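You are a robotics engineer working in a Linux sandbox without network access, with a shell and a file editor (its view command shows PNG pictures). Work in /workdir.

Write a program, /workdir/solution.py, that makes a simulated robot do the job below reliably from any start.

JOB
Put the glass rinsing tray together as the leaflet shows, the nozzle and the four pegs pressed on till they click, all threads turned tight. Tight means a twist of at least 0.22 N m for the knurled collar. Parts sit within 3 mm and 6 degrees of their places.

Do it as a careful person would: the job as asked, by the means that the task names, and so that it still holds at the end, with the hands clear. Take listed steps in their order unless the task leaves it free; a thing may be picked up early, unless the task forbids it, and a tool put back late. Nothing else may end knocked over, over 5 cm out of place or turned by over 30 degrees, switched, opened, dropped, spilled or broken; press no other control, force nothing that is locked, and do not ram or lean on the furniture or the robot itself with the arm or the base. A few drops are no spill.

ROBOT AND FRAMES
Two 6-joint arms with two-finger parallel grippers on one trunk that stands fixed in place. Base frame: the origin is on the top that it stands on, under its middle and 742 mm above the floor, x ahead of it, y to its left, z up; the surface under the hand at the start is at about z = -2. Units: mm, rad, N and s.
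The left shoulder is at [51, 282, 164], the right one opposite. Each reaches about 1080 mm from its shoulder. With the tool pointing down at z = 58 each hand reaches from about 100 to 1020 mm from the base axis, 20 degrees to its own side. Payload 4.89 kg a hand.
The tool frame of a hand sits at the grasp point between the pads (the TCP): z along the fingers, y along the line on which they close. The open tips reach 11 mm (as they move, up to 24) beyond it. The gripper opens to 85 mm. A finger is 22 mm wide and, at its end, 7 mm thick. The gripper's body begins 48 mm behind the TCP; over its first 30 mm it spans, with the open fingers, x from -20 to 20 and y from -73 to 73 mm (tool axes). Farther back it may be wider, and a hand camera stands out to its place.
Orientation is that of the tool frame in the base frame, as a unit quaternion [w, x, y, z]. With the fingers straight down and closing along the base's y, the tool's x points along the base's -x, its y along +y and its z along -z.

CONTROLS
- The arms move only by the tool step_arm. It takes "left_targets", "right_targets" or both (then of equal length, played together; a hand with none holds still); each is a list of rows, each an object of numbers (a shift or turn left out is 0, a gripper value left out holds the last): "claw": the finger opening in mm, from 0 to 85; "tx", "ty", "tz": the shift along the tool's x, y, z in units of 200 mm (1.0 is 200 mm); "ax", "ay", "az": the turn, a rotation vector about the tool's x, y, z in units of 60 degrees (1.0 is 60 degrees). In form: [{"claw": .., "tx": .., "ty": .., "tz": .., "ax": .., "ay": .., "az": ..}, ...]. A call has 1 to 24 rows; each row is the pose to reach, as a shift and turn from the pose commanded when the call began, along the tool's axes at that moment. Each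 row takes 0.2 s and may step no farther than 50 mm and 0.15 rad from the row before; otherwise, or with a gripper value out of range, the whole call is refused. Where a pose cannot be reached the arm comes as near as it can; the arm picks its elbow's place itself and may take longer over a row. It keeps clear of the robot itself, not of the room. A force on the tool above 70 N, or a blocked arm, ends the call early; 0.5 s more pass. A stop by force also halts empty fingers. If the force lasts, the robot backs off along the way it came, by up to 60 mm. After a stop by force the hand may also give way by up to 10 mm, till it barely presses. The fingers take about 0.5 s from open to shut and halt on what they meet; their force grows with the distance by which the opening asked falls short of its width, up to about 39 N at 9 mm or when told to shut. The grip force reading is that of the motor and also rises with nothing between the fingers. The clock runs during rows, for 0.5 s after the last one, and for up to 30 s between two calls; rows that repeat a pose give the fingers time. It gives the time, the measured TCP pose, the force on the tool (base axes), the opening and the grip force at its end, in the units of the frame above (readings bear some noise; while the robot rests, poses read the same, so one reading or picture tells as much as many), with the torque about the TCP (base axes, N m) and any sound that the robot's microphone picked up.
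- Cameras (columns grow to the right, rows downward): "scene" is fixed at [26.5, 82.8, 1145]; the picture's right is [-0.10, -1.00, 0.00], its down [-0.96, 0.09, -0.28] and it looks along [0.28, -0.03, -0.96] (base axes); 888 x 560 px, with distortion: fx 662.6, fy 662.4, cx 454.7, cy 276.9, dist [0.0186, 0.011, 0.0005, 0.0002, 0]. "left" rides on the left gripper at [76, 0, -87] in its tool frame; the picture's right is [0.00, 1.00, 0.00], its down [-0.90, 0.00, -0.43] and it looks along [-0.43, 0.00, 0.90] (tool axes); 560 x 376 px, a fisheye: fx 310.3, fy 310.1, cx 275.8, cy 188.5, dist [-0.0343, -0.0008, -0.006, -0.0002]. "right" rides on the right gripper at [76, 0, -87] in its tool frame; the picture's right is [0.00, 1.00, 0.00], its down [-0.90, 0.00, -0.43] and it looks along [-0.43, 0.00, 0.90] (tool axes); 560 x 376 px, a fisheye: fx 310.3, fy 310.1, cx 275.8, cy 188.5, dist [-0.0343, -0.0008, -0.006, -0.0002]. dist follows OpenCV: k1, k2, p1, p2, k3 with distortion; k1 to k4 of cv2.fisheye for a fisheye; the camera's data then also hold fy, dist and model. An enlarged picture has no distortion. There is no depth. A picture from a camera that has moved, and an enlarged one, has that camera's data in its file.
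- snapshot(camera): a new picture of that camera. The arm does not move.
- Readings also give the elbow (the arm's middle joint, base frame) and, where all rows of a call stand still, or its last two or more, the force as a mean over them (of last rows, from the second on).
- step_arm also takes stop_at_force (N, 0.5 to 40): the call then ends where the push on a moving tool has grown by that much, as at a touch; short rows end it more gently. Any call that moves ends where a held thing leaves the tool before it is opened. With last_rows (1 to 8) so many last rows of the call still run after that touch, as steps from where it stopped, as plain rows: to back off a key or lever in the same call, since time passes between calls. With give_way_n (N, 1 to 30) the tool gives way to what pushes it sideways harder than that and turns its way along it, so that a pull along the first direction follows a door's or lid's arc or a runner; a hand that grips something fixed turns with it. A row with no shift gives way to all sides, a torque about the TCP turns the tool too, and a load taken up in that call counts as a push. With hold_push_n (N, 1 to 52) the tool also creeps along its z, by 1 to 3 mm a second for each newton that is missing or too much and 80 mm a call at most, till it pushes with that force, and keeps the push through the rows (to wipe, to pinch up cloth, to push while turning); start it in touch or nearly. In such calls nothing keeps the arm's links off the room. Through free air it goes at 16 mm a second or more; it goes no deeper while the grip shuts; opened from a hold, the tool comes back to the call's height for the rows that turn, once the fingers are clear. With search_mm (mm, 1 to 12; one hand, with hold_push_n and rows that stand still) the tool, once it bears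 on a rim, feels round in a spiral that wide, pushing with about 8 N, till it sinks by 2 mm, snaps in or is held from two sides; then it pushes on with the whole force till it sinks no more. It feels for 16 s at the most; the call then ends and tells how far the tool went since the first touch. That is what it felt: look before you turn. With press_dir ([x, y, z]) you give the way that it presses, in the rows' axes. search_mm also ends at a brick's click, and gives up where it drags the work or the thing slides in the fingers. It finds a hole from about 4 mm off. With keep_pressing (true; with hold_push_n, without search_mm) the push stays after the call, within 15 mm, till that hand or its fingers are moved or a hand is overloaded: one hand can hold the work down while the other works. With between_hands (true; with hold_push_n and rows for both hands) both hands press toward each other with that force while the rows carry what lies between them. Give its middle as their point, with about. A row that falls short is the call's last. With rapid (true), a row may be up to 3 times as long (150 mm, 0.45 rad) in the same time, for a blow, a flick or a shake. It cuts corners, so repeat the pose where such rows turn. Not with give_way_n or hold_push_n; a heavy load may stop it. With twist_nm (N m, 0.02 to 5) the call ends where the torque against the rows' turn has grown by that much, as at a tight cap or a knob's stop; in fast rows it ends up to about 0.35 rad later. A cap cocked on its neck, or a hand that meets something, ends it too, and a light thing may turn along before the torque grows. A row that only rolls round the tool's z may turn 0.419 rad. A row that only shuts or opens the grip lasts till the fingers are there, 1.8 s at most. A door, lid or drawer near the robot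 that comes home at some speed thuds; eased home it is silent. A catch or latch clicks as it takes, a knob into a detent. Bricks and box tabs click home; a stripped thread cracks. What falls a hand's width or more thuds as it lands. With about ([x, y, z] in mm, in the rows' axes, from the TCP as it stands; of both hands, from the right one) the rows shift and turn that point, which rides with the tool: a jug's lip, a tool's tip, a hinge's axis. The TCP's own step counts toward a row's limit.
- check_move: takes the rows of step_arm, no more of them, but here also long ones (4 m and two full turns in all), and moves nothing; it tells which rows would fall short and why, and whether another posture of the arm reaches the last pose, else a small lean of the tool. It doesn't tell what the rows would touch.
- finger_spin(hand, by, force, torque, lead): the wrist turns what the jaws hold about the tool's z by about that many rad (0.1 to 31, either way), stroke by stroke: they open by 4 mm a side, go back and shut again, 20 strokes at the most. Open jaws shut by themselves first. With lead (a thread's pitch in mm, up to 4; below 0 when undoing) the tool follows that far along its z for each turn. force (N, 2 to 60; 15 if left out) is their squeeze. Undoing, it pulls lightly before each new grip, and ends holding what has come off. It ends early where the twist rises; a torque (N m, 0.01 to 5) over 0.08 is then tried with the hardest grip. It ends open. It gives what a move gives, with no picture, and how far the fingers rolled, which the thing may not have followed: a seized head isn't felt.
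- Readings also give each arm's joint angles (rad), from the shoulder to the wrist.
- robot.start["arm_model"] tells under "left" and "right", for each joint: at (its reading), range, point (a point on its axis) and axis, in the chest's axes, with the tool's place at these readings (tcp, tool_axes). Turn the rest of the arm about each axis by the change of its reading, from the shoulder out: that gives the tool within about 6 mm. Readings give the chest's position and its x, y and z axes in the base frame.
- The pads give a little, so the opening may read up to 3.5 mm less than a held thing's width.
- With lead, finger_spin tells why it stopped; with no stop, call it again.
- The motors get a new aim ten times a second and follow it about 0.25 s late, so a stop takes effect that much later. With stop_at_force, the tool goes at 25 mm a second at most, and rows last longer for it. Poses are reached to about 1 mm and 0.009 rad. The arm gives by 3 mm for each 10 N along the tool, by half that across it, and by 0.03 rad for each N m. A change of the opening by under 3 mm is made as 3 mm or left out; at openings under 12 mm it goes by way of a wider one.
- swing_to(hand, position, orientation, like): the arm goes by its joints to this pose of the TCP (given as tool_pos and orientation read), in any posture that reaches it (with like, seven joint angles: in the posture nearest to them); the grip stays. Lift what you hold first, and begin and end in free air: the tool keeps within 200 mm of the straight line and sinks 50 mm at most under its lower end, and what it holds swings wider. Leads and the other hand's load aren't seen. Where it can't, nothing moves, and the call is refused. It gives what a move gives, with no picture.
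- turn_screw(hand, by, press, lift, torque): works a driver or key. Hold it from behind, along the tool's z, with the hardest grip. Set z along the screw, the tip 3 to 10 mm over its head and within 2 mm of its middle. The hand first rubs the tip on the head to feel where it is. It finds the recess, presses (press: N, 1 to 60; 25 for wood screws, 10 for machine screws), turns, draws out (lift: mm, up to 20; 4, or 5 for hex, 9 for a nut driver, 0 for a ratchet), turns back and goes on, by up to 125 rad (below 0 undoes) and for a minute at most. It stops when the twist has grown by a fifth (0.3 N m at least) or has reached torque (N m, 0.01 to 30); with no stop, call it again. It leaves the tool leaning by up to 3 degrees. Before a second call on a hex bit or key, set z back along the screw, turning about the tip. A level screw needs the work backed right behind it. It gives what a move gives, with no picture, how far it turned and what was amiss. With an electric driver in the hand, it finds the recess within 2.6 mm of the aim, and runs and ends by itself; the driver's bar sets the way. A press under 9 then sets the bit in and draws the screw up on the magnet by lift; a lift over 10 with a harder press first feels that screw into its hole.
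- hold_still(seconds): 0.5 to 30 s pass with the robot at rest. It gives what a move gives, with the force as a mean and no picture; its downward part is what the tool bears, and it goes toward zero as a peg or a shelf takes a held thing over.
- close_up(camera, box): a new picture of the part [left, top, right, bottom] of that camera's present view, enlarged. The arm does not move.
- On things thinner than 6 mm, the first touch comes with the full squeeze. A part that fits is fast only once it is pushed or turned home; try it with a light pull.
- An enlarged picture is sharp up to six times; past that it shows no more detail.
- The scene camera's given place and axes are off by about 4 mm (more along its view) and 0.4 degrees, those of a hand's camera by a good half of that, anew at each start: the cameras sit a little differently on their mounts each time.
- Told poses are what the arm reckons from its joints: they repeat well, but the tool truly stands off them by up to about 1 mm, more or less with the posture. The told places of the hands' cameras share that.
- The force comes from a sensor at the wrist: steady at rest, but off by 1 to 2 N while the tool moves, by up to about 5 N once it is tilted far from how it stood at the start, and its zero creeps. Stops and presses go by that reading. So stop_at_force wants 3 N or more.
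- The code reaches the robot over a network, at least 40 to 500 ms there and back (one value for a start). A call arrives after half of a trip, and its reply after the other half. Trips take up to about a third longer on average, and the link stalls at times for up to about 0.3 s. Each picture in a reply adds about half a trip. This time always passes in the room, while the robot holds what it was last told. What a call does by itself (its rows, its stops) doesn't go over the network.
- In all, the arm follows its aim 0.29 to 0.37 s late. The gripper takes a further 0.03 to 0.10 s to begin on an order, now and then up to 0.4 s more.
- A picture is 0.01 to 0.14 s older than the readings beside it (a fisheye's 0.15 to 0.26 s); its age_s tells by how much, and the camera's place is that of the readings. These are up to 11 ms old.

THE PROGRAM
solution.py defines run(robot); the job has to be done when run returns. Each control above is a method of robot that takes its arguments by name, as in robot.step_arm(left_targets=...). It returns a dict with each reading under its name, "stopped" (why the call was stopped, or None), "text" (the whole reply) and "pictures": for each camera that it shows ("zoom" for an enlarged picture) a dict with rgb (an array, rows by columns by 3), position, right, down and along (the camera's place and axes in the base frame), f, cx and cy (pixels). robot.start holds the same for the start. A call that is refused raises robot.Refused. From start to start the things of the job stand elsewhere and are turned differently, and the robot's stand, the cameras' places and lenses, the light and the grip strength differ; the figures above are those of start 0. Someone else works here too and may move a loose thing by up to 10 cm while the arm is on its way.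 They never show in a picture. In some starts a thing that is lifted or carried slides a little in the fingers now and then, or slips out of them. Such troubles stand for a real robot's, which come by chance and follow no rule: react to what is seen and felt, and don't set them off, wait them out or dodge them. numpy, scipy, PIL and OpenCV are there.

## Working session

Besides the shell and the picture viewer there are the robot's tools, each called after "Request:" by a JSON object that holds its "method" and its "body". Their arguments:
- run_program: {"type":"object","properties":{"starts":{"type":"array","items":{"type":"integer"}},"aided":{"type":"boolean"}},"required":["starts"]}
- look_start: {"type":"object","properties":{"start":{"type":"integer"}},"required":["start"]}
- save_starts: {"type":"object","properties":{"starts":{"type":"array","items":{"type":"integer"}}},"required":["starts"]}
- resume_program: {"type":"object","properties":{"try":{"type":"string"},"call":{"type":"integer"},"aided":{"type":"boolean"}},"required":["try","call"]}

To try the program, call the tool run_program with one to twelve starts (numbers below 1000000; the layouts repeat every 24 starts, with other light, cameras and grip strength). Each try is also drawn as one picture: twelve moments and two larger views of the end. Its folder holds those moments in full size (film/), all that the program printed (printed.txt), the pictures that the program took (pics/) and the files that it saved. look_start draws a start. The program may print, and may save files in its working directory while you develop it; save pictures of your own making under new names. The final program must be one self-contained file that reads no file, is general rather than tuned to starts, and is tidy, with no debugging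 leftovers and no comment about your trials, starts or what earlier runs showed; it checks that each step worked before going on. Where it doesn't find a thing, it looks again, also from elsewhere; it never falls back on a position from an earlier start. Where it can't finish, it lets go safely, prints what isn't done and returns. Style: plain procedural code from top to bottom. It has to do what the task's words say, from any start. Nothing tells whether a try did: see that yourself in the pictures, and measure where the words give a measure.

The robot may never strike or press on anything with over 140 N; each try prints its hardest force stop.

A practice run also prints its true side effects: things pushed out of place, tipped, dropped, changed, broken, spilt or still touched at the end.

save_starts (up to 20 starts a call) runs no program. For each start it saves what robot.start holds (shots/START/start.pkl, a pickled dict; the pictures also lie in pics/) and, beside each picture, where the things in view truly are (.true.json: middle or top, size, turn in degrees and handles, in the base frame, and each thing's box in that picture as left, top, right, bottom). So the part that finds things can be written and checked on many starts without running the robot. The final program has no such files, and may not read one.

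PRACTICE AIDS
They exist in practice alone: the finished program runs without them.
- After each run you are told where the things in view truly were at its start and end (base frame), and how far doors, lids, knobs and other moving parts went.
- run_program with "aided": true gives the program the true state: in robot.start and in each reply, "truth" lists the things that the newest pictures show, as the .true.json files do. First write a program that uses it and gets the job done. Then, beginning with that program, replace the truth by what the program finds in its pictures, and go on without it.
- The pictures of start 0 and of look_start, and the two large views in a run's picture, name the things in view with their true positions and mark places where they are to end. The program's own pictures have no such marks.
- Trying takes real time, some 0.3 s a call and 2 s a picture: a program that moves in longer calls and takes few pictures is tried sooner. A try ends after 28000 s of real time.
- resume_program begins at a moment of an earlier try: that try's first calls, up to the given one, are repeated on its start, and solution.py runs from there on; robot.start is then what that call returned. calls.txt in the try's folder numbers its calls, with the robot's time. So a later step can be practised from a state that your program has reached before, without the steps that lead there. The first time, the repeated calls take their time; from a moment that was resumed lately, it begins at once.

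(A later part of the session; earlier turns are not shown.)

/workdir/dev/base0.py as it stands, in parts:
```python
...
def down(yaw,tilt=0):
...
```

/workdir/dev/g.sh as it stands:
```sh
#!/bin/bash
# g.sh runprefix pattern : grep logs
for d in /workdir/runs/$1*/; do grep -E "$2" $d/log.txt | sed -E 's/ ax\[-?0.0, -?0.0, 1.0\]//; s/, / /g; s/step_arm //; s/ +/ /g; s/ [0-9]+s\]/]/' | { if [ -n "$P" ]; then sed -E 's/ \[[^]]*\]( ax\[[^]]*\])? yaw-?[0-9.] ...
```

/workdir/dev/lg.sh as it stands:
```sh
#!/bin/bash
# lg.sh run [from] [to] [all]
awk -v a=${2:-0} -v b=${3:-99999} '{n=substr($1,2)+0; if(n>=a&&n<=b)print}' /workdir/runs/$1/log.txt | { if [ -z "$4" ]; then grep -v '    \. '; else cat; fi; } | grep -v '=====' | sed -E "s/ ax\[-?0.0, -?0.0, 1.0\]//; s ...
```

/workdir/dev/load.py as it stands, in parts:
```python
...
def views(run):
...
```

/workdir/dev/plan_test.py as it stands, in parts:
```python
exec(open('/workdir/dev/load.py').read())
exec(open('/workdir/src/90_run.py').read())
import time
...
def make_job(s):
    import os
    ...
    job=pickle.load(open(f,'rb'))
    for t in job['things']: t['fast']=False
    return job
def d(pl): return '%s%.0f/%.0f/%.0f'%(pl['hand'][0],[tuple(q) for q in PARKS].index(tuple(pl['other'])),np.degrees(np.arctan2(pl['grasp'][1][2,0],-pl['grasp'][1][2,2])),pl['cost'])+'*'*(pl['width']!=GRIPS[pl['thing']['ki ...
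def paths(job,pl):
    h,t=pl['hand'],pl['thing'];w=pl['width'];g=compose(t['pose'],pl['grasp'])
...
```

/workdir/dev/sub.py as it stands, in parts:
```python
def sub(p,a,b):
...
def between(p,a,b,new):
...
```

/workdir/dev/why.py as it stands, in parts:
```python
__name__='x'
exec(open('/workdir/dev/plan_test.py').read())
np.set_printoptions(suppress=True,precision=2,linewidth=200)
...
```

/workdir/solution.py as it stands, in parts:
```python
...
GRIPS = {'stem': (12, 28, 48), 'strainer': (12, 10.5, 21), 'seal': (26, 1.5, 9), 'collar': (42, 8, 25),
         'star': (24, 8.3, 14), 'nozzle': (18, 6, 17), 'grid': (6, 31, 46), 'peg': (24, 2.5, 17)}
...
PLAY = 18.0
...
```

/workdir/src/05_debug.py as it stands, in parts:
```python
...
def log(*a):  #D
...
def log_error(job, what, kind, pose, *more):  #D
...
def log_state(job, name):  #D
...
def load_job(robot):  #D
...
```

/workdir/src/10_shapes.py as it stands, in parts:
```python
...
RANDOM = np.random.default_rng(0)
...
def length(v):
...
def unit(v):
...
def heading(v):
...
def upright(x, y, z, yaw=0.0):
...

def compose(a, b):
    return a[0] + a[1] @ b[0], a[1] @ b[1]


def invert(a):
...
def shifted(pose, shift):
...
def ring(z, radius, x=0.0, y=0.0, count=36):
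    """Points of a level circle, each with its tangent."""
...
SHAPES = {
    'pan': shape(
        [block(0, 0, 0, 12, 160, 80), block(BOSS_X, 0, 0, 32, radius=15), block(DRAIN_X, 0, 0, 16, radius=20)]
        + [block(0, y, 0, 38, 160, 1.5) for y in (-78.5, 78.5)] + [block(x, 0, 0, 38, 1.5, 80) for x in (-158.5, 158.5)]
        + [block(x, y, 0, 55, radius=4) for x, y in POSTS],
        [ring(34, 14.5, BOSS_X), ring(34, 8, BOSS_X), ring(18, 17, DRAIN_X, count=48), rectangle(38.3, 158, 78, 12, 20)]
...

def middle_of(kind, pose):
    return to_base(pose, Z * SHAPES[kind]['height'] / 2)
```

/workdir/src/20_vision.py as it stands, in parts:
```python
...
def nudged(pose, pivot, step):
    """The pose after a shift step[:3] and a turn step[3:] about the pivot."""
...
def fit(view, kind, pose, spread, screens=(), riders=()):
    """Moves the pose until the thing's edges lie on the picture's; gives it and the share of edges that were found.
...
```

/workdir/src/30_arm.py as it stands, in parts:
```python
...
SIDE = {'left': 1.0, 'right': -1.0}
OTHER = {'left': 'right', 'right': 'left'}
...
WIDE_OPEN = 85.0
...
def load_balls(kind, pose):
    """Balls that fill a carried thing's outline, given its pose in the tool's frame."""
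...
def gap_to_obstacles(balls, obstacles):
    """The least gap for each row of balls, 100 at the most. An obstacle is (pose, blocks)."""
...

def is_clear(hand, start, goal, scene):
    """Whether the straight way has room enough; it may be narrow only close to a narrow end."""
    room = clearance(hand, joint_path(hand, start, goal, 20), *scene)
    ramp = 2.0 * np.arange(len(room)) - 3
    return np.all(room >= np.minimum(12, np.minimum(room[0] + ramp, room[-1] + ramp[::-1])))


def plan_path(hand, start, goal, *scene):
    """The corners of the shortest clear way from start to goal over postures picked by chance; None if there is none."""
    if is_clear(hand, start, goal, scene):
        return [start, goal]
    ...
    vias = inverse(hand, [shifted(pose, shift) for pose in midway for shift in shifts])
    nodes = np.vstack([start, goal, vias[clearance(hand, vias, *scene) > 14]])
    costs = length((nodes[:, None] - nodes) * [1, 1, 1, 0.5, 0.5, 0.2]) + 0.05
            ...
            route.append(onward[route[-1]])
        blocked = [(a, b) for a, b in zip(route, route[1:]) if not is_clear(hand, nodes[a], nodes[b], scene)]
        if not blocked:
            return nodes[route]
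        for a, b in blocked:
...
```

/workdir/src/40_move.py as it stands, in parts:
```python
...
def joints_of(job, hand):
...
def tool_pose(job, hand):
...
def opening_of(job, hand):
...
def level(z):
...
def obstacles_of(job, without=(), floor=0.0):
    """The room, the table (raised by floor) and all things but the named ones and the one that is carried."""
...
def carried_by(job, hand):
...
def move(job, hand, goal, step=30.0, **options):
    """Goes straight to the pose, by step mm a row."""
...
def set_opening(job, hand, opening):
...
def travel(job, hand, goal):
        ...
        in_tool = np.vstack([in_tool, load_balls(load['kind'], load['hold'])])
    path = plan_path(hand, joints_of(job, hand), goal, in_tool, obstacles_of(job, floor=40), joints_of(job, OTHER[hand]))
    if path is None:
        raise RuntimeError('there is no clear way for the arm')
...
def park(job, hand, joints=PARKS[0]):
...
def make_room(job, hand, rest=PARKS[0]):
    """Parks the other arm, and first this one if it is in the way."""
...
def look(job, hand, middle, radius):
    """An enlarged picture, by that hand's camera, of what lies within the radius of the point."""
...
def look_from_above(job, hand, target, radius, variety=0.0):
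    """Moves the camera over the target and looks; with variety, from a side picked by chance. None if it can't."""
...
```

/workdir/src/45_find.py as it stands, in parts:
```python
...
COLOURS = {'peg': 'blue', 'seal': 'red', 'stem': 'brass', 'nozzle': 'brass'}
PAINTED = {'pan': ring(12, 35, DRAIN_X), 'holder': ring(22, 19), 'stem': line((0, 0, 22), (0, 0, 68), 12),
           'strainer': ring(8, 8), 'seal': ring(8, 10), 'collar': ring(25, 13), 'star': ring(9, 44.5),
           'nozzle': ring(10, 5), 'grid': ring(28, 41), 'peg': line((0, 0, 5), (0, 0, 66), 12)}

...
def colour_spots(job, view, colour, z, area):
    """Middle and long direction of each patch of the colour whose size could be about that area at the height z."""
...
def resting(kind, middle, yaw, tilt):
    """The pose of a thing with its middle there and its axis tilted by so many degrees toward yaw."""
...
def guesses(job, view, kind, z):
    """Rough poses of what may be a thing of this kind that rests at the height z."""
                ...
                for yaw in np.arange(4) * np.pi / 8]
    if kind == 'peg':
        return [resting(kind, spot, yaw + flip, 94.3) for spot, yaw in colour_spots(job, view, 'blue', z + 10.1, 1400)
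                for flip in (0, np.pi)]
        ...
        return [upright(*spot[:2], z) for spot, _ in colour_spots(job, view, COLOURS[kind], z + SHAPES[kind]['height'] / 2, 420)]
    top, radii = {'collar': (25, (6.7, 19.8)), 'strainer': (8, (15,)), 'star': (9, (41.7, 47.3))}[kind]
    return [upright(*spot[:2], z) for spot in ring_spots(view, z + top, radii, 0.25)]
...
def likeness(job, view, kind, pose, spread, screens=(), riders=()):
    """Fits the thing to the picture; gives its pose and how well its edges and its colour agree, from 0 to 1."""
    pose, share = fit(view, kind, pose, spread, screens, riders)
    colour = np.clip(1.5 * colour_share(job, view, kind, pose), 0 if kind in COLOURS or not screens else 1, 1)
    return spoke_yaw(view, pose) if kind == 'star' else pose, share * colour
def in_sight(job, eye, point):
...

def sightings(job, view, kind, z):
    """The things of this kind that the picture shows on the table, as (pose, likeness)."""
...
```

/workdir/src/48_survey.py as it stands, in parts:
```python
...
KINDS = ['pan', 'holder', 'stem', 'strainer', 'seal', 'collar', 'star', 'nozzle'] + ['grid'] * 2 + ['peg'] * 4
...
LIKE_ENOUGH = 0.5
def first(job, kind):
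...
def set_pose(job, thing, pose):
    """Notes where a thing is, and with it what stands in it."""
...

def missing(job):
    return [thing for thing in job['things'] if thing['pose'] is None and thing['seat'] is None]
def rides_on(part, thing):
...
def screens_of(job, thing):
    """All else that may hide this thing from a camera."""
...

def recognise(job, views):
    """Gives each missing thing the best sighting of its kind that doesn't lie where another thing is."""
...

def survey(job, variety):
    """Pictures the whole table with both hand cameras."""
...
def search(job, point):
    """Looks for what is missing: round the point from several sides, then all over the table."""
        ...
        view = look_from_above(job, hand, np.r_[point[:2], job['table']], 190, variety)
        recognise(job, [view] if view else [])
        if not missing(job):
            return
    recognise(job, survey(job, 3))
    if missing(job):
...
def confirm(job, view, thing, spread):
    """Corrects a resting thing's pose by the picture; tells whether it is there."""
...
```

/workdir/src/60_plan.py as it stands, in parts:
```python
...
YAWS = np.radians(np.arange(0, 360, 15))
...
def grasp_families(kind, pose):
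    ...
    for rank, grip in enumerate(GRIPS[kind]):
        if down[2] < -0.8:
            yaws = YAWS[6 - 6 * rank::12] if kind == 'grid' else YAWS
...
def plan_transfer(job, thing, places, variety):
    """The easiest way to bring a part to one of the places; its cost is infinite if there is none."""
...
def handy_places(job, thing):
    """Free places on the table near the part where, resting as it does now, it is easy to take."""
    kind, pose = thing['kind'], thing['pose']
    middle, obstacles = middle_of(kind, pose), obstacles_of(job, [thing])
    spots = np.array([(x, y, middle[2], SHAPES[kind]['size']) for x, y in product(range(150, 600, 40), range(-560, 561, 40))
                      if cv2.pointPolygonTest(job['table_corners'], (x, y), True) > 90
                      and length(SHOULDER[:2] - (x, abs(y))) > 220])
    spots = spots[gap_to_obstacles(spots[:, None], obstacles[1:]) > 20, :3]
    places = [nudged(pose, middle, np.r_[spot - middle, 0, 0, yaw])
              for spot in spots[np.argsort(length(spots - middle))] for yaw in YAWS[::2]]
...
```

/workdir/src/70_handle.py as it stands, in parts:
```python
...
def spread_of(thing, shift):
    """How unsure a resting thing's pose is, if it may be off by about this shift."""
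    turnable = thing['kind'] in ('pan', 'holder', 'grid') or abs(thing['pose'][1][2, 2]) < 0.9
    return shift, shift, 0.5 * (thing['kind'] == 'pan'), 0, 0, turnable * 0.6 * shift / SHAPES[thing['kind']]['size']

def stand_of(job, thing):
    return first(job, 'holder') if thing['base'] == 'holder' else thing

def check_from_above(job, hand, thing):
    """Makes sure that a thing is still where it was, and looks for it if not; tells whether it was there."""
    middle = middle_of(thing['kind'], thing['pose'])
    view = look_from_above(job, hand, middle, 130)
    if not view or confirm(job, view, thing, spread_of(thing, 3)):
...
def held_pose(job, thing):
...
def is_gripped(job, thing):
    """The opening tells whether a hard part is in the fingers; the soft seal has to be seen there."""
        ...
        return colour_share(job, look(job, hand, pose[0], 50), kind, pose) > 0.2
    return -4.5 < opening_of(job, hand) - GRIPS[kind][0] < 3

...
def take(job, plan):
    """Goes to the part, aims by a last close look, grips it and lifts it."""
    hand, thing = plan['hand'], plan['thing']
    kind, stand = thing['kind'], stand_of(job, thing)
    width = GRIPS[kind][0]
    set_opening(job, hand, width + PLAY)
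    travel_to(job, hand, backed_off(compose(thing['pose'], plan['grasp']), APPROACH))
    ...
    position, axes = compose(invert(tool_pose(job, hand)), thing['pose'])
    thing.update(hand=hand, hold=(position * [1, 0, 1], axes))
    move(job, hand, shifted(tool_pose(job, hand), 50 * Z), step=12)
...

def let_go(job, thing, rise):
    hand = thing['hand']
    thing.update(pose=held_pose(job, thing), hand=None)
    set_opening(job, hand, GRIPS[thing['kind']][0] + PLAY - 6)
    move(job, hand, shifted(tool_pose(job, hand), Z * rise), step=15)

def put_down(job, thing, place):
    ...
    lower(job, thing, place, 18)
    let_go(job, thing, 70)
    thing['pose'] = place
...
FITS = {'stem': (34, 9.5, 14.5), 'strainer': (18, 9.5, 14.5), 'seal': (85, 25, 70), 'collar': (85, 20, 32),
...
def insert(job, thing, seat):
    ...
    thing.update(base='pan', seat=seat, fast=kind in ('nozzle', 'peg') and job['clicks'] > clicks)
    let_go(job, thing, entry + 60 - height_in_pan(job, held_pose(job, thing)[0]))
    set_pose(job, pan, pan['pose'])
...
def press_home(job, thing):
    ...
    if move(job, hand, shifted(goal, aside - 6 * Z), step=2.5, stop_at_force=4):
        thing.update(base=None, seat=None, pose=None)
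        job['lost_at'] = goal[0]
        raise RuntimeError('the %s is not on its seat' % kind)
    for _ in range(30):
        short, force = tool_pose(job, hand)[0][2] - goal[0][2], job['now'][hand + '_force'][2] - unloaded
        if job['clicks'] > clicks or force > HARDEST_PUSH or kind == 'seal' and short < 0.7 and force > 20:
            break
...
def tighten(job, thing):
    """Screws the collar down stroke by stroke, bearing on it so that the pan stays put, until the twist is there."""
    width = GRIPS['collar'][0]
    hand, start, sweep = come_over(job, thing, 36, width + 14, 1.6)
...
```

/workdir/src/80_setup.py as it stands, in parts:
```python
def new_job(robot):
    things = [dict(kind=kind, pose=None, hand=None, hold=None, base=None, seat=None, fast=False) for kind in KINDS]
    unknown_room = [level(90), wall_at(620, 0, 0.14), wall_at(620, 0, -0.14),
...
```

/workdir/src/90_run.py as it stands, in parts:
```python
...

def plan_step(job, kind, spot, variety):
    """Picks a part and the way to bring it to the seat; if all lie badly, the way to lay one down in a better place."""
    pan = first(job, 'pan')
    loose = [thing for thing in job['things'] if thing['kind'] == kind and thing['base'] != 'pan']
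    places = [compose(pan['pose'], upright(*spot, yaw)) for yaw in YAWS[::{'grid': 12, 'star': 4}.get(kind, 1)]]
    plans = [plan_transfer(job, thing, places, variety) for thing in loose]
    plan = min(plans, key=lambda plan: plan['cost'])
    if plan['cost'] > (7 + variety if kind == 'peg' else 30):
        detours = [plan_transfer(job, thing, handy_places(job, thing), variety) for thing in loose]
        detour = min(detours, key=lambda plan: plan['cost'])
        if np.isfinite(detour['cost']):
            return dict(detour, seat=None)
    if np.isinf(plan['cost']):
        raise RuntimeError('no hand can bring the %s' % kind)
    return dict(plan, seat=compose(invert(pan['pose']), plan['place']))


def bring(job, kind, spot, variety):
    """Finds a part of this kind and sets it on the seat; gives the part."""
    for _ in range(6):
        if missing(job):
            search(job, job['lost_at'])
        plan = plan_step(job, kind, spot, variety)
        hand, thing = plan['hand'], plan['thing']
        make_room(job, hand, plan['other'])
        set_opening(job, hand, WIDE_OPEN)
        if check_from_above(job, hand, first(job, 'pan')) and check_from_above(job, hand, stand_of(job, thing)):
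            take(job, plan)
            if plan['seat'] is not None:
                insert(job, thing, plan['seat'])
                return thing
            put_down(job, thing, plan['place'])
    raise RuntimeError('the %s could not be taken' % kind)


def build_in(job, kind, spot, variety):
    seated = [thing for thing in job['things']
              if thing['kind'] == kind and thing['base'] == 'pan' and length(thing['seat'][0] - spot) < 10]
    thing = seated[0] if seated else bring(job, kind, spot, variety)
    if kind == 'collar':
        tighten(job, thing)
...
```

```bash
cd /workdir && cat > /tmp/e.py <<'E'
exec(open('/workdir/dev/sub.py').read())
sub('30_arm.py',"def is_clear(hand, start, goal, scene):","def is_clear(hand, start, goal, margin, scene):")
sub('30_arm.py',"has room enough; it may be narrow only","keeps the margin; it may be narrower only")
sub('30_arm.py',"np.minimum(12, np.min","np.minimum(margin, np.min")
sub('30_arm.py',"def plan_path(hand, start, goal, *scene):","def plan_path(hand, start, goal, margin, scene):")
sub('30_arm.py',"if is_clear(hand, start, goal, scene)","if is_clear(hand, start, goal, margin, scene)")
sub('30_arm.py',"*scene) > 14]","*scene) > margin + 2]")
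sub('30_arm.py',"nodes[b], scene)]","nodes[b], margin, scene)]")
sub('30_arm.py',"return nodes[route]","return list(nodes[route])")
sub('40_move.py',"""    path = plan_path(hand, joints_of(job, hand), goal, in_tool, obstacles_of(job, floor=40), joints_of(job, OTHER[hand]))
""","""    start, scene = joints_of(job, hand), (in_tool, obstacles_of(job, floor=40), joints_of(job, OTHER[hand]))
    path = plan_path(hand, start, goal, 12, scene) or plan_path(hand, start, goal, 3, scene)
""")
t=open('/workdir/dev/plan_test.py').read()
t=t.replace("plan_path(","pp(").replace("def paths(","def pp(h,a,b,*sc): return plan_path(h,a,b,12,sc) or plan_path(h,a,b,3,sc)\ndef paths(")
open('/workdir/dev/plan_test.py','w').write(t)

sub('70_handle.py',"opening_of(job, hand) - GRIPS[kind][0] < 3","opening_of(job, hand) - thing['width'] < 3")
sub('70_handle.py',"""    hand, thing = plan['hand'], plan['thing']
    kind, stand = thing['kind'], stand_of(job, thing)
    width = GRIPS[kind][0]
""","""    hand, thing, width = plan['hand'], plan['thing'], plan['width']
    kind, stand = thing['kind'], stand_of(job, thing)
""")
sub('70_handle.py',"thing.update(hand=hand, hold=","thing.update(hand=hand, width=width, hold=")
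sub('70_handle.py',"""def let_go(job, thing, rise):""","""def let_go(job, thing):""")
sub('70_handle.py',"""GRIPS[thing['kind']][0] + PLAY - 6)
    move(job, hand, shifted(tool_pose(job, hand), Z * rise), step=15)""","""thing['width'] + PLAY - 6)
    move(job, hand, shifted(tool_pose(job, hand), Z * RISE), step=15)""")
sub('70_handle.py',"let_go(job, thing, 70)","let_go(job, thing)")
sub('70_handle.py',"let_go(job, thing, entry + 60 - height_in_pan(job, held_pose(job, thing)[0]))","let_go(job, thing)")
sub('70_handle.py',"GRIPS['collar'][0]","GRIPS['collar'][0][0]")
sub('80_setup.py',"hand=None, hold=None,","hand=None, hold=None, width=None,")
E
python3 /tmp/e.py; OMP_NUM_THREADS=1 python3 dev/plan_test.py 1 11; P=1 W=150 dev/g.sh 018 'pressed|lowered (peg|nozz)|felt' | grep -E '^(19|9) '; grep -h -B1 BUILT runs/018*/log.txt | grep confirm | awk '{for(i=1;i<=NF;i++) if($i=="moved") s[$5]=s[$5]" "$(i-1)} END{for(k in s)print k,s[k]}'
```

```text
1 peg:r0/-50/6 [r0/136/11] peg:r0/-42/4 11s
11 [r0/-94/7] peg:r0/-42/4 20s
19 [224 v57] pressed seal 23.0 [-0.13 0.26 0.44] 0 [0.0 0.0 0.0]
19 [388 v79] lowered nozzle [96.46 0.26 80.69]
19 [404 v80] pressed nozzle 17.3 [0.13 -0.1 0.87] 1 [0.0 0.0 0.0]
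19 [436 v87] felt grid [-109.33 -1.18 18.0]
19 [509 v103] lowered peg [-108.04 -48.21 50.44]
19 [529 v105] pressed peg 17.4 [-0.4 -0.69 -1.25] 1 [1.63 2.2 0.0]
19 [560 v112] lowered peg [-108.05 47.84 44.9]
19 [576 v114] pressed peg 11.7 [-0.45 -0.62 -0.89] 1 [1.26 -0.39 -0.0]
19 [606 v121] lowered peg [-14.96 -47.51 48.06]
19 [624 v123] pressed peg 16.0 [-0.21 0.06 -0.25] 1 [1.38 -0.28 0.0]
19 [675 v133] lowered peg [-15.08 47.89 48.13]
19 [693 v135] pressed peg 14.8 [0.49 -0.32 -0.48] 1 [-3.15 2.63 0.0]
9 [139 v41] felt stem [95.75 -0.78 11.69]
9 [229 v57] pressed seal 25.4 [0.04 0.39 0.69] 0 [0.0 0.0 0.0]
9 [398 v79] lowered nozzle [95.61 -0.88 80.64]
9 [414 v80] pressed nozzle 14.8 [0.03 0.18 1.88] 1 [0.0 0.0 0.0]
9 [509 v101] lowered peg [-107.09 -48.08 48.56]
9 [528 v103] pressed peg 17.0 [0.21 0.0 -0.41] 1 [-1.11 -2.26 0.0]
9 [559 v110] lowered peg [-108.19 47.7 47.67]
9 [578 v112] pressed peg 17.3 [-0.7 -0.25 -0.46] 1 [-0.91 -1.23 0.0]
9 [609 v119] lowered peg [-14.62 -47.45 50.77]
9 [633 v121] pressed peg 18.7 [-0.13 0.23 -0.91] 1 [-0.3 -1.89 0.0]
9 [664 v128] lowered peg [-15.53 48.55 48.41]
9 [683 v130] pressed peg 17.8 [0.29 -0.87 -0.24] 1 [-1.37 5.16 0.0]
grid  0.97 0.99 1.0 0.96 0.98 0.93 0.98 0.99 0.99
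star  0.73 0.81 0.71 0.86 0.74
strainer  0.93 0.97 0.94 0.95 0.98 0.99
peg  0.69 0.62 0.64 0.48 0.69 0.59 0.73 0.49 0.69 0.68 0.71
seal  0.7 0.74 0.8 0.84 0.7
nozzle  0.4 0.88 0.84 0.11 0.03
collar  0.95 0.99 0.95 0.98 0.94
stem  0.8 0.83 0.79 0.79 0.83 0.88
```

```bash
cd /workdir && grep -B1 'BUILT nozzle' runs/018*/log.txt | grep confirm | cut -c1-200; cat dev/ov.py; W=200 dev/lg.sh 018_start19 428 450 a
```

```text
runs/018_start1/log.txt-[410 v82 802s] confirm nozzle [142.74, -108.11, 71.68] ax[0.0, 0.0, 1.0] yaw-60.1 0.4 moved [-0.23, -0.12, 0.0] ERR [0.7, -0.1, -0.8] tilt 1 yaw 24.0
runs/018_start12/log.txt-[411 v82 714s] confirm nozzle [165.42, 28.49, 70.85] ax[0.0, 0.0, 1.0] yaw-70.5 0.88 moved [-0.43, -1.37, 0.0] ERR [-0.6, -0.5, -2.6] tilt 0 yaw 160.0
runs/018_start19/log.txt-[411 v82 738s] confirm nozzle [265.48, -135.49, 72.08] ax[0.0, 0.0, 1.0] yaw-50.2 0.84 moved [-0.05, -0.72, 0.0] ERR [0.5, -0.5, -1.4] tilt 1 yaw 6.0
runs/018_start6/log.txt-[409 v82 687s] confirm nozzle [150.15, 92.47, 65.81] ax[0.0, 0.0, 1.0] yaw-81.7 0.11 moved [0.02, -0.61, 0.0] ERR [0.2, 1.5, 0.3] tilt 1 yaw -37.0
runs/018_start9/log.txt-[421 v82 762s] confirm nozzle [158.46, 5.75, 70.9] ax[0.0, 0.0, 1.0] yaw-3.8 0.03 moved [-0.1, 1.44, 0.0] ERR [0.5, 0.8, -2.6] tilt 1 yaw 13.0
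"""ov.py run scale start:view:kind ... : fits the kind from its true pose and draws it"""
exec(open('/workdir/dev/load.py').read())
ims=[];C={}
for a in sys.argv[3:]:
    s,n,k=a.split(':')
    if s not in C: C[s]=views(glob.glob('/workdir/runs/%s_start%s'%(sys.argv[1],s))[0])
    v=C[s][int(n)-1]
    T=[t for t in v['truth'] if NAMES.get(t['name']) in SHAPES]
    t=min((t for t in T if NAMES[t['name']]==k),key=lambda t:length(project(v,np.array(t['centre']))-v['centre']))
    scr=[(true_pose(o),SHAPES[NAMES[o['name']]]['blocks']) for o in T if o is not t]
    p,sh=max((fit(v,k,true_pose(t,f),(1,1,.5,0,0,.01),scr) for f in (0,1)),key=lambda r:r[1]); p,sh=fit(v,k,p,(.2,.2,.1,0,0,.002),scr)
    im=draw(v,float(sys.argv[2]),0.8);cv2.putText(im,'%s %.2f'%(a,sh),(3,14),0,.5,(0,255,255));ims.append(im)
cv2.imwrite('/workdir/v/a.png',tile(ims,min(len(ims),int(1700/560/float(sys.argv[2])))))
[428 v85] . right 9 [285.7 68.6 133.8] F [0.1 0.3 -1.1] w 6.1 37.9
[430 v86] confirm pan [274.91 -39.36 -1.14] yaw-95.3 0.75 moved [0.16 0.12 0.03] ERR [-0.1 -0.4 0.4] tilt 0 yaw -95.0
[432 v87] held grid [284.87 68.71 77.75] ax[0.002 0.001 1.0] yaw-95.2 0.87 ERR [-0.1 -0.3 0.8] tilt 0 yaw -95.0
[433 v87] . right 1 [284.6 67.4 121.7] F [-0.4 -0.1 -1.3] w 6.1 37.6
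[434 v87] . right 20 g5 [285.3 68.7 81.5] F [-0.3 -0.2 -0.9] w 6.1 37.6
[435 v87] . right 11 g5 [285.3 69.0 73.5] F [-0.1 -0.9 -0.4] w 6.1 37.9
[435 v87] ! stopped in row 7 (right hand): touch
[435 v87] lowered grid [-108.84 -0.16 18.9]
[436 v87] . right 5 {'hold_push_n': 10 'search_mm': 4 'press_dir': [-0.005994323693479447 0.00026401425676986554 0.9999819990279473]} [284.4 68.8 72.6] F [-2.9 -5.8 6.4] w 6.1 38.3
[436 v87] ! None | the right tool went since the first touch: [-1.0 -0.2 -1.1]
[436 v87] felt grid [-109.33 -1.18 18.0]
[437 v87] . right 8 [285.5 68.6 131.6] F [-0.5 -0.6 -1.6] w 6.1 38.0
[438 v87] . right 1 [284.7 68.2 134.6] F [-0.2 -0.2 -1.6] w 6.1 37.9
[440 v88] confirm pan [274.47 -39.27 -1.1] yaw-95.2 0.78 moved [-0.43 0.09 0.04] ERR [0.5 -0.3 0.4] tilt 0 yaw -95.0
[442 v89] held grid [284.48 67.98 78.95] ax[-0.002 0.005 1.0] yaw-95.5 0.17 ERR [0.4 0.1 6.0] tilt 1 yaw -95.0
[442 v89] slid grid [284.6 67.71 73.08] ax[-0.01 0.011 1.0] yaw-95.4 0.86 [0.14 -0.25 -5.87] [-0.3 -0.48 0.12] ERR [0.4 -0.0 0.1] tilt 1 yaw -95.0
[443 v89] . right 1 [284.8 68.6 127.2] F [-0.4 -0.5 -1.3] w 6.1 38.0
[444 v89] . right 20 g5 [285.6 68.0 88.2] F [-0.4 0.0 -1.2] w 6.1 37.3
[445 v89] . right 11 g5 [284.6 68.8 72.2] F [-0.1 -0.3 1.1] w 6.1 38.0
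[445 v89] ! stopped in row 10 (right hand): touch
[445 v89] lowered grid [-108.55 -0.3 11.69]
[446 v89] . right 3 [284.6 68.8 72.2] F [-0.4 0.3 0.1] w 17.9 0.1
[447 v89] . right 7 [284.2 67.6 175.6] F [-0.3 0.4 -0.3] w 17.9 0.1
[448 v89] . right 3 [284.2 67.6 175.6] F [-0.1 0.4 -0.3] w 85.1 0.1
[449 v89] . right 4 [261.6 -33.8 269.5] F [-0.2 0.3 -0.1] w 85.1 0.0
```

```bash
cd /workdir && python3 dev/ov.py 018 1 6:82:nozzle 9:82:nozzle 1:82:nozzle
```

```text
(no output)
```

View /workdir/v/a.png

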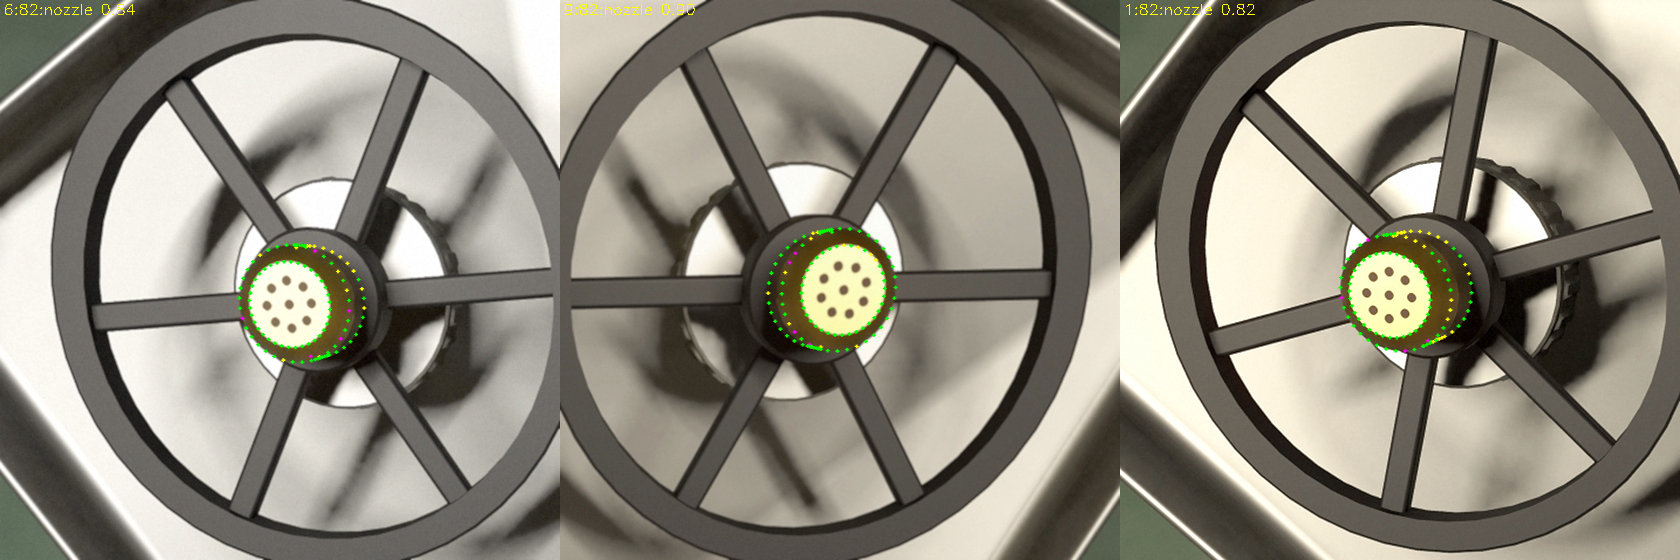

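```bash
cd /workdir && cat > /tmp/e.py <<'E'
exec(open('/workdir/dev/sub.py').read())
sub('45_find.py',"PAINTED = {","""# For a part on its side: the tilt of its axis in degrees, the height of its middle, and the area that it covers.
ON_SIDE = {'peg': (94.3, 10.1, 1400), 'stem': (90, 6, 780), 'nozzle': (90, 9, 380)}
PAINTED = {""")
sub('45_find.py',"'nozzle': ring(10, 5)","'nozzle': ring(13, 7)")
between('45_find.py',"    if kind == 'peg':\n        return [resting","    top, radii","""    if kind in COLOURS:
        found = [upright(*spot[:2], z) for spot, _ in colour_spots(job, view, COLOURS[kind], z + SHAPES[kind]['height'] / 2, 420)]
        if kind in ON_SIDE:
            tilt, height, area = ON_SIDE[kind]
            found += [resting(kind, spot, yaw + more, tilt) for spot, yaw in colour_spots(job, view, COLOURS[kind], z + height, area)
                      for more in np.radians(np.arange(0, 360, 20 if kind == 'nozzle' else 180))]
        return found
""")
sub('45_find.py',"0 if kind in COLOURS or not screens else 1, 1)","0.85 if screens else 0, 1)")
between('45_find.py',"def sightings(",None,'''def sightings(job, view, kind):
    """The things of this kind that the picture shows on the table, as (pose, likeness)."""
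    found = []
    for pose in guesses(job, view, kind, job['table']):
        middle = middle_of(kind, pose)
        if cv2.pointPolygonTest(job['table_corners'], middle[:2].tolist(), True) > -15 and in_sight(job, view['pose'][0], middle):
            usual = (2.5, 0) if is_upright(pose) else (4, 0.06)
            shift, spin = {'pan': (1.5, 0.02), 'grid': (1, 0.02), 'holder': (5, 0.12)}.get(kind, usual)
            found.append(likeness(job, view, kind, pose, (shift, shift, job['table_spread'], 0, 0, spin)))
    return found


def askew_sightings(job, view, kind, others):
    """The same for a part that has come to rest on the other things, at any height and not level."""
    found = []
    for height in (4, 12, 21, 31, 41, 52, 64, 78):
        for pose in guesses(job, view, kind, job['table'] + height):
            if gap_to_obstacles(load_balls(kind, pose)[None], others)[0] < 10:
                pose = fit(view, kind, pose, (3, 3, 4, 0.12, 0.12, 0.05), others)[0]
                pose, merit = likeness(job, view, kind, pose, (1, 1, 3, 0.08, 0.08, 0.02), others)
                found.append((pose, merit - 0.08))
    return found
''')
sub('10_shapes.py',"def compose(a, b):","def is_upright(pose):\n    return pose[1][2, 2] > 0.8\n\n\ndef compose(a, b):")
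sub('10_shapes.py',"}\n\n\n\ndef middle_of","}\n\n\ndef middle_of")
sub('60_plan.py',"if down[2] < -0.8:","if is_upright(pose):")
between('48_survey.py',"def recognise(","def survey",'''def recognise(job, views, anywhere=False):
    """Gives each missing thing the best sighting of its kind that doesn't lie where another thing is."""
    found = []
    for (kind, thing), view in product({thing['kind']: thing for thing in missing(job)}.items(), views):
        found += [(kind, *sighting, False) for sighting in sightings(job, view, kind)]
        if anywhere and kind in GRIPS:
            found += [(kind, *sighting, True) for sighting in askew_sightings(job, view, kind, screens_of(job, thing))]
    for kind, pose, merit, askew in sorted(found, key=lambda sighting: -sighting[2]):
        thing, middle = next((thing for thing in missing(job) if thing['kind'] == kind), None), middle_of(kind, pose)
        rivals = [(other['pose'], SHAPES[other['kind']]['blocks']) for other in job['things']
                  if other['pose'] is not None and (other['kind'] == kind or not askew)]
        if thing and merit > LIKE_ENOUGH and gap_to_obstacles(np.r_[middle, 0][None, None], rivals) > 4:
            set_pose(job, thing, pose)
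            thing['askew'] = askew
            log_error(job, 'found', kind, pose, merit, askew)  #D


''')
sub('48_survey.py',"recognise(job, [view] if view else [])","recognise(job, [view] if view else [], anywhere=True)")
sub('48_survey.py',"recognise(job, survey(job, 3))","recognise(job, survey(job, 3), anywhere=True)")
sub('80_setup.py',"seat=None, fast=False) for kind in KINDS]","seat=None, fast=False, askew=False)\n              for kind in KINDS]")
between('70_handle.py',"    turnable = ","def stand_of",'''    spin = 0.6 * shift / SHAPES[thing['kind']]['size']
    if thing['askew']:
        return shift, shift, shift, 2 * spin, 2 * spin, spin
    turnable = thing['kind'] in ('pan', 'holder', 'grid') or not is_upright(thing['pose'])
    return shift, shift, 0.5 * (thing['kind'] == 'pan'), 0, 0, turnable * spin


''')
sub('60_plan.py',"""    middle, obstacles = middle_of(kind, pose), obstacles_of(job, [thing])
    spots = np.array([(x, y, middle[2], SHAPES[kind]['size']) for x, y""","""    middle, obstacles = middle_of(kind, pose), obstacles_of(job, [thing])
    tilt, height = ON_SIDE[kind][:2] if kind in ON_SIDE and not is_upright(pose) else (0, SHAPES[kind]['height'] / 2)
    righting = unit(np.cross(Z, pose[1][:, 2])) * (np.radians(tilt) - np.arccos(min(pose[1][2, 2], 1)))
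    pose = nudged(pose, middle, np.r_[0, 0, 0, righting])
    spots = np.array([(x, y, job['table'] + height, SHAPES[kind]['size'])
                      for x, y""")
sub('60_plan.py',"resting as it does now, it is","standing or lying as it does now, it is")
sub('70_handle.py',"if job['clicks'] > clicks or force > HARDEST_PUSH or kind == 'seal' and short < 0.7 and force > 20:","if force > (22 if job['clicks'] > clicks or kind == 'seal' and short < 0.7 else HARDEST_PUSH):")
sub('70_handle.py',"""        thing.update(base=None, seat=None, pose=None)
        job['lost_at'] = goal[0]
""","""        lose(job, thing, goal[0])
""")
sub('48_survey.py',"def missing(job):",'''def lose(job, thing, point):
    """Notes that a part is no longer where it was thought to be, and where to look for it first."""
    thing.update(pose=None, hand=None, base=None, seat=None, fast=False)
    job['lost_at'] = point


def missing(job):''')
between('90_run.py',"def plan_step(",None,'''def plan_step(job, kind, spot, variety):
    """Picks a part and the way to bring it to the seat; if all lie badly, the way to lay one down in a better place."""
    pan = first(job, 'pan')
    loose = [thing for thing in job['things'] if thing['kind'] == kind and thing['base'] != 'pan']
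    askew = [thing for thing in loose if thing['askew']]
    places = [compose(pan['pose'], upright(*spot, yaw)) for yaw in YAWS[::{'grid': 12, 'star': 4}.get(kind, 1)]]
    plan = min((plan_transfer(job, thing, places, variety) for thing in askew or loose), key=lambda plan: plan['cost'])
    if askew or plan['cost'] > (30 if is_upright(loose[0]['pose']) else 7 + 2 * variety):
        detours = [plan_transfer(job, thing, handy_places(job, thing), variety) for thing in askew or loose]
        detour = min(detours, key=lambda plan: plan['cost'])
        if np.isfinite(detour['cost']):
            return dict(detour, seat=None)
    if np.isinf(plan['cost']):
        raise RuntimeError('no hand can bring the %s' % kind)
    return dict(plan, seat=compose(invert(pan['pose']), plan['place']))


def sits_at(job, thing, spot):
    """Whether a part that is not yet fast is on this seat."""
    if thing['base'] == 'pan':
        return length(thing['seat'][0] - spot) < 10
    position, axes = compose(invert(first(job, 'pan')['pose']), thing['pose'])
    return length((position - spot)[:2]) < 4 and position[2] < FITS[thing['kind']][2] + 2 and axes[2, 2] > 0.98


def bring(job, kind, spot, variety):
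    """Finds a part of this kind and sets it on the seat, unless one is there; gives the part."""
    pan = first(job, 'pan')
    for _ in range(6):
        if missing(job):
            search(job, job['lost_at'])
        for thing in job['things']:
            if thing['kind'] == kind and sits_at(job, thing, spot):
                thing.update(base='pan', askew=False, seat=upright(*spot, heading(thing['pose'][1][:, 0] @ pan['pose'][1])))
                set_pose(job, pan, pan['pose'])
                return thing
        plan = plan_step(job, kind, spot, variety)
        hand, thing = plan['hand'], plan['thing']
        make_room(job, hand, plan['other'])
        set_opening(job, hand, WIDE_OPEN)
        if check_from_above(job, hand, pan) and check_from_above(job, hand, stand_of(job, thing)):
            take(job, plan)
            if plan['seat'] is not None:
                insert(job, thing, plan['seat'])
                return thing
            put_down(job, thing, plan['place'])
    raise RuntimeError('the %s could not be taken' % kind)


def inspect(job, thing):
    """Makes sure by eye that a part which was only set in has stayed on its seat."""
    kind, pan = thing['kind'], first(job, 'pan')
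    hand = min(SIDE, key=lambda hand: length(tool_pose(job, hand)[0] - thing['pose'][0]))
    set_opening(job, hand, WIDE_OPEN)
    for variety in (0, 6, 6):
        check_from_above(job, hand, pan, variety)
        view = look(job, hand, middle_of(kind, thing['pose']), SHAPES[kind]['size'] + 30)
        if confirm(job, view, thing, spread_of(thing, 1)):
            if kind == 'grid':
                thing['seat'] = compose(invert(pan['pose']), thing['pose'])
            return
    lose(job, thing, thing['pose'][0])
    raise RuntimeError('the %s is not seen on its seat' % kind)


def build_in(job, kind, spot, variety):
    thing = bring(job, kind, spot, variety)
    if kind == 'collar':
        tighten(job, thing)
    elif kind not in ('seal', 'nozzle', 'peg'):
        inspect(job, thing)
    elif not thing['fast']:
        press_home(job, thing)
    thing['fast'] = True
    log_error(job, 'BUILT', kind, compose(first(job, 'pan')['pose'], upright(*spot)))  #D
    log_state(job, 'built ' + kind)  #D


def recover(job):
    """After something went wrong: lifts both hands clear, and puts back what they still hold."""
    for hand in SIDE:
        thing, pose = carried_by(job, hand), tool_pose(job, hand)
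        if thing and not is_gripped(job, thing):
            lose(job, thing, pose[0])
        if not carried_by(job, hand) and job['now'][hand + '_finger_force'] > 5 and opening_of(job, hand) > 2:
            set_opening(job, hand, min(opening_of(job, hand) + 14, WIDE_OPEN))
        if pose[0][2] < job['table'] + 150:
            move(job, hand, shifted(pose, 60 * Z), step=5, stop_at_force=20)
    for hand in SIDE:
        thing = carried_by(job, hand)
        if thing:
            put_down(job, thing, thing['pose'])


def run(robot):
    job = new_job(robot)
    job = load_job(robot) or job  #D
    steps, failures = list(STEPS), 0
    steps = steps[sum(t['base'] == 'pan' and t['fast'] for t in job['things']):_LAST_STEP]  #D
    while steps and failures < 8:
        kind, *spot = steps[0]
        try:
            if failures:
                recover(job)
            if not job['known']:
                get_to_know(job, 3 * failures)
            build_in(job, kind, spot, max(failures - 1, 0))
            steps, failures = steps[1:], 0
        except (RuntimeError, robot.Refused) as trouble:
            print('At the %s: %s' % (kind, trouble))
            log('TROUBLE', kind, trouble)  #D
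            log_state(job, 'trouble')  #D
            failures += 1
            if failures > _MOST_FAILURES: break  #D
    print('Not done: ' + ', '.join(step[0] for step in steps) if steps else 'The tray is put together.')
    try:
        recover(job)
        for hand in sorted(SIDE, key=lambda hand: tool_pose(job, hand)[0][2]):
            park(job, hand)
    except (RuntimeError, robot.Refused) as trouble:
        print('While clearing the hands: %s' % trouble)
''')
sub('70_handle.py',"def check_from_above(job, hand, thing):","def check_from_above(job, hand, thing, variety=0.0):")
sub('70_handle.py',"look_from_above(job, hand, middle, 130)","look_from_above(job, hand, middle, 130, variety)")
sub('70_handle.py',"thing.update(pose=held_pose(job, thing), hand=None)","thing.update(pose=held_pose(job, thing), hand=None, askew=False)")
E
python3 /tmp/e.py; sed -i "s/t\['fast'\]=False/t.update(fast=False,askew=False)/" dev/plan_test.py; cat dev/det.py; OMP_NUM_THREADS=1 python3 dev/plan_test.py 1 20
```

```text
exec(open('/workdir/dev/load.py').read())
import time
from multiprocessing import Pool
cv2.setNumThreads(1)
def one(s):
    t0=time.time()
    V=views(survey_run(s));T=truths(V);V=V[:22]
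    job=dict(table=-5.0,table_spread=3.0,table_tint={h:table_tint([v for v in V if v['hand']==h]) for h in SIDE})
    measure_room(job,V)
    L=[t for t in T if t['name']=='leaflet'][0]
    w=job['room'][0][0];lf=job['room'][1][0];Lp=true_pose(L)
    out='%d wall %.0f %.0f gap %.0f leaf %s %.0f |'%(s,w[0][0],np.degrees(heading(w[1][:,0])),-to_local(w,to_base(Lp,np.array([[-210,76,0],[210,76,0],[0,96,0]])))[:,0].max(),to_local(Lp,lf[0])[:2].round(),np.degrees(heading(lf[1][:,0]))-L['yaw'])
    for k in ('pan','holder','strainer','seal','collar','star','nozzle','grid','peg'):
        S=[x for v in V for x in sightings(job,v,k,-5.0)]
        C=np.array([t['centre'] for t in T if NAMES.get(t['name'])==k])
        good=[[] for c in C];bad=[0]
        for p,a in S:
            d=length((middle_of(k,p)-C)[:,:2])
            (good[d.argmin()] if d.min()<12 else bad).append(a)
        out+=' %s %d/%d'%(k[:4],100*min(max(g+[0]) for g in good),100*max(bad))
    return out+' %.0fs'%(time.time()-t0),cv2.resize(255*job['green'].T[::-1,::-1],None,fx=.5,fy=.5)
if __name__=='__main__':
    R=Pool(2).map(one,[int(a) for a in sys.argv[1:]] or range(24,48))
    for r in R: print(r[0])
    cv2.imwrite('v/a.png',tile([cv2.cvtColor(r[1],cv2.COLOR_GRAY2BGR) for r in R],6))
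1 peg:r0/-50/6 [r0/136/11] peg:r0/-42/4 11s
20 [r0/136/10] peg:r0/-42/4 [r0/-66/12*] peg:r0/-42/3 15s
```

```bash
cd /workdir && sed -i 's/sightings(job,v,k,-5.0)/sightings(job,v,k)/' dev/det.py && OMP_NUM_THREADS=1 python3 dev/det.py | cut -d'|' -f2
```

```text
 pan 99/35 hold 100/40 stra 87/41 seal 98/0 coll 100/55 star 96/26 nozz 91/54 grid 99/15 peg 77/60 21s
 pan 93/30 hold 100/39 stra 88/47 seal 100/0 coll 100/58 star 97/19 nozz 92/64 grid 99/26 peg 74/38 20s
 pan 97/33 hold 95/37 stra 86/40 seal 96/0 coll 100/64 star 98/23 nozz 83/64 grid 99/17 peg 79/53 20s
 pan 97/43 hold 100/39 stra 90/42 seal 96/0 coll 100/70 star 99/25 nozz 92/62 grid 100/14 peg 73/40 23s
 pan 99/35 hold 100/60 stra 90/45 seal 99/0 coll 100/64 star 87/32 nozz 86/62 grid 100/21 peg 75/56 19s
 pan 95/30 hold 95/30 stra 89/46 seal 97/0 coll 100/64 star 96/33 nozz 93/62 grid 100/20 peg 79/31 22s
 pan 97/42 hold 100/33 stra 86/49 seal 96/0 coll 98/60 star 99/26 nozz 89/53 grid 100/17 peg 74/43 18s
 pan 99/34 hold 100/18 stra 86/54 seal 98/0 coll 100/67 star 98/20 nozz 89/59 grid 100/19 peg 77/16 20s
 pan 97/35 hold 100/31 stra 87/49 seal 97/0 coll 100/56 star 97/22 nozz 90/62 grid 98/18 peg 76/40 18s
 pan 96/9 hold 100/45 stra 90/49 seal 96/0 coll 100/68 star 89/43 nozz 92/71 grid 100/16 peg 69/48 19s
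 pan 96/37 hold 100/35 stra 88/47 seal 98/0 coll 100/64 star 94/27 nozz 92/75 grid 95/15 peg 74/40 20s
 pan 96/34 hold 100/35 stra 88/40 seal 95/0 coll 100/64 star 95/30 nozz 93/62 grid 100/13 peg 63/56 18s
 pan 91/17 hold 100/43 stra 92/62 seal 95/0 coll 100/58 star 89/23 nozz 81/66 grid 97/17 peg 74/41 19s
 pan 96/37 hold 100/18 stra 90/38 seal 100/0 coll 100/64 star 93/26 nozz 87/66 grid 99/11 peg 78/40 18s
 pan 97/41 hold 100/20 stra 90/45 seal 100/0 coll 100/71 star 87/31 nozz 94/57 grid 100/16 peg 68/46 19s
 pan 99/37 hold 100/35 stra 84/41 seal 96/0 coll 100/69 star 93/24 nozz 87/60 grid 100/23 peg 73/34 19s
 pan 94/12 hold 100/43 stra 89/52 seal 100/0 coll 100/64 star 98/27 nozz 93/84 grid 100/12 peg 78/55 20s
 pan 95/28 hold 100/54 stra 91/47 seal 94/0 coll 100/65 star 94/25 nozz 85/61 grid 99/12 peg 77/60 17s
 pan 99/39 hold 100/31 stra 88/40 seal 93/0 coll 100/60 star 98/17 nozz 91/55 grid 100/13 peg 77/54 16s
 pan 95/27 hold 100/50 stra 90/46 seal 97/0 coll 100/70 star 91/22 nozz 85/53 grid 94/17 peg 72/58 19s
 pan 98/36 hold 100/52 stra 87/43 seal 97/0 coll 100/63 star 97/25 nozz 84/57 grid 97/15 peg 79/51 19s
 pan 100/34 hold 100/45 stra 90/47 seal 99/0 coll 100/69 star 95/20 nozz 90/56 grid 98/40 peg 65/53 18s
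 pan 96/27 hold 100/42 stra 89/43 seal 97/0 coll 100/65 star 100/18 nozz 84/57 grid 98/13 peg 79/23 18s
 pan 98/40 hold 100/45 stra 90/54 seal 100/0 coll 100/66 star 98/36 nozz 89/61 grid 100/28 peg 70/65 18s
```

```bash
cd /workdir && cat > /tmp/b.py <<'E'
exec(open('/workdir/dev/load.py').read())
import time
V=views('/workdir/runs/018_start19')
for n,vi in ((238,59),(411,82),(583,116)):
    fs=sorted(glob.glob('/workdir/runs/018_start19/job_*.pkl'),key=lambda f:abs(int(f.split('_')[-1][:-4])-n))
    job=pickle.load(open(fs[0],'rb'));pan=first(job,'pan');v=V[vi]
    riders=[(p['kind'],p['seat']) for p in job['things'] if rides_on(p,pan)]
    for sp in (15,30,50):
        ok=[];t0=time.time()
        for i in range(12):
            st=np.r_[RANDOM.normal(size=2)*sp,0,0,0,RANDOM.normal()*0.12]
            p,s=fit(v,'pan',nudged(pan['pose'],pan['pose'][0],st),(sp,sp,0,0,0,0.12),(),riders)
            p,s=fit(v,'pan',p,(4,4,0,0,0,0.03),(),riders)
            ok.append('%.0f:%.2f'%(length(p[0]-pan['pose'][0]),s))
        print(len(riders),sp,ok,'%.1fs'%((time.time()-t0)/12))
E
OMP_NUM_THREADS=1 python3 /tmp/b.py
```

```text
3 15 ['1:0.86', '1:0.85', '1:0.85', '1:0.85', '1:0.86', '1:0.85', '1:0.86', '1:0.85', '1:0.85', '1:0.86', '1:0.85', '1:0.86'] 0.2s
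3 30 ['1:0.86', '1:0.86', '1:0.85', '1:0.85', '1:0.86', '1:0.86', '1:0.86', '1:0.86', '1:0.86', '1:0.86', '1:0.85', '1:0.86'] 0.2s
3 50 ['1:0.85', '1:0.85', '1:0.86', '1:0.86', '1:0.85', '1:0.85', '1:0.85', '1:0.86', '1:0.85', '1:0.86', '1:0.85', '1:0.85'] 0.2s
6 15 ['1:0.83', '1:0.82', '1:0.83', '1:0.84', '1:0.84', '1:0.83', '1:0.83', '1:0.82', '1:0.84', '1:0.83', '1:0.83', '1:0.83'] 0.3s
6 30 ['1:0.82', '1:0.84', '1:0.83', '1:0.83', '1:0.83', '1:0.84', '1:0.84', '1:0.83', '1:0.83', '1:0.84', '1:0.83', '1:0.84'] 0.3s
6 50 ['1:0.83', '1:0.82', '1:0.83', '1:0.83', '1:0.84', '1:0.84', '14:0.18', '1:0.83', '1:0.84', '1:0.83', '3:0.37', '1:0.84'] 0.3s
10 15 ['0:0.87', '0:0.87', '0:0.87', '0:0.87', '0:0.87', '0:0.87', '0:0.87', '0:0.87', '0:0.87', '0:0.87', '0:0.87', '0:0.87'] 0.9s
10 30 ['0:0.87', '0:0.87', '0:0.87', '0:0.87', '0:0.87', '0:0.87', '0:0.87', '0:0.87', '0:0.87', '0:0.87', '0:0.87', '0:0.87'] 0.9s
10 50 ['0:0.87', '0:0.87', '0:0.87', '0:0.87', '0:0.87', '0:0.87', '0:0.87', '0:0.87', '0:0.87', '0:0.87', '0:0.87', '0:0.87'] 1.0s
```

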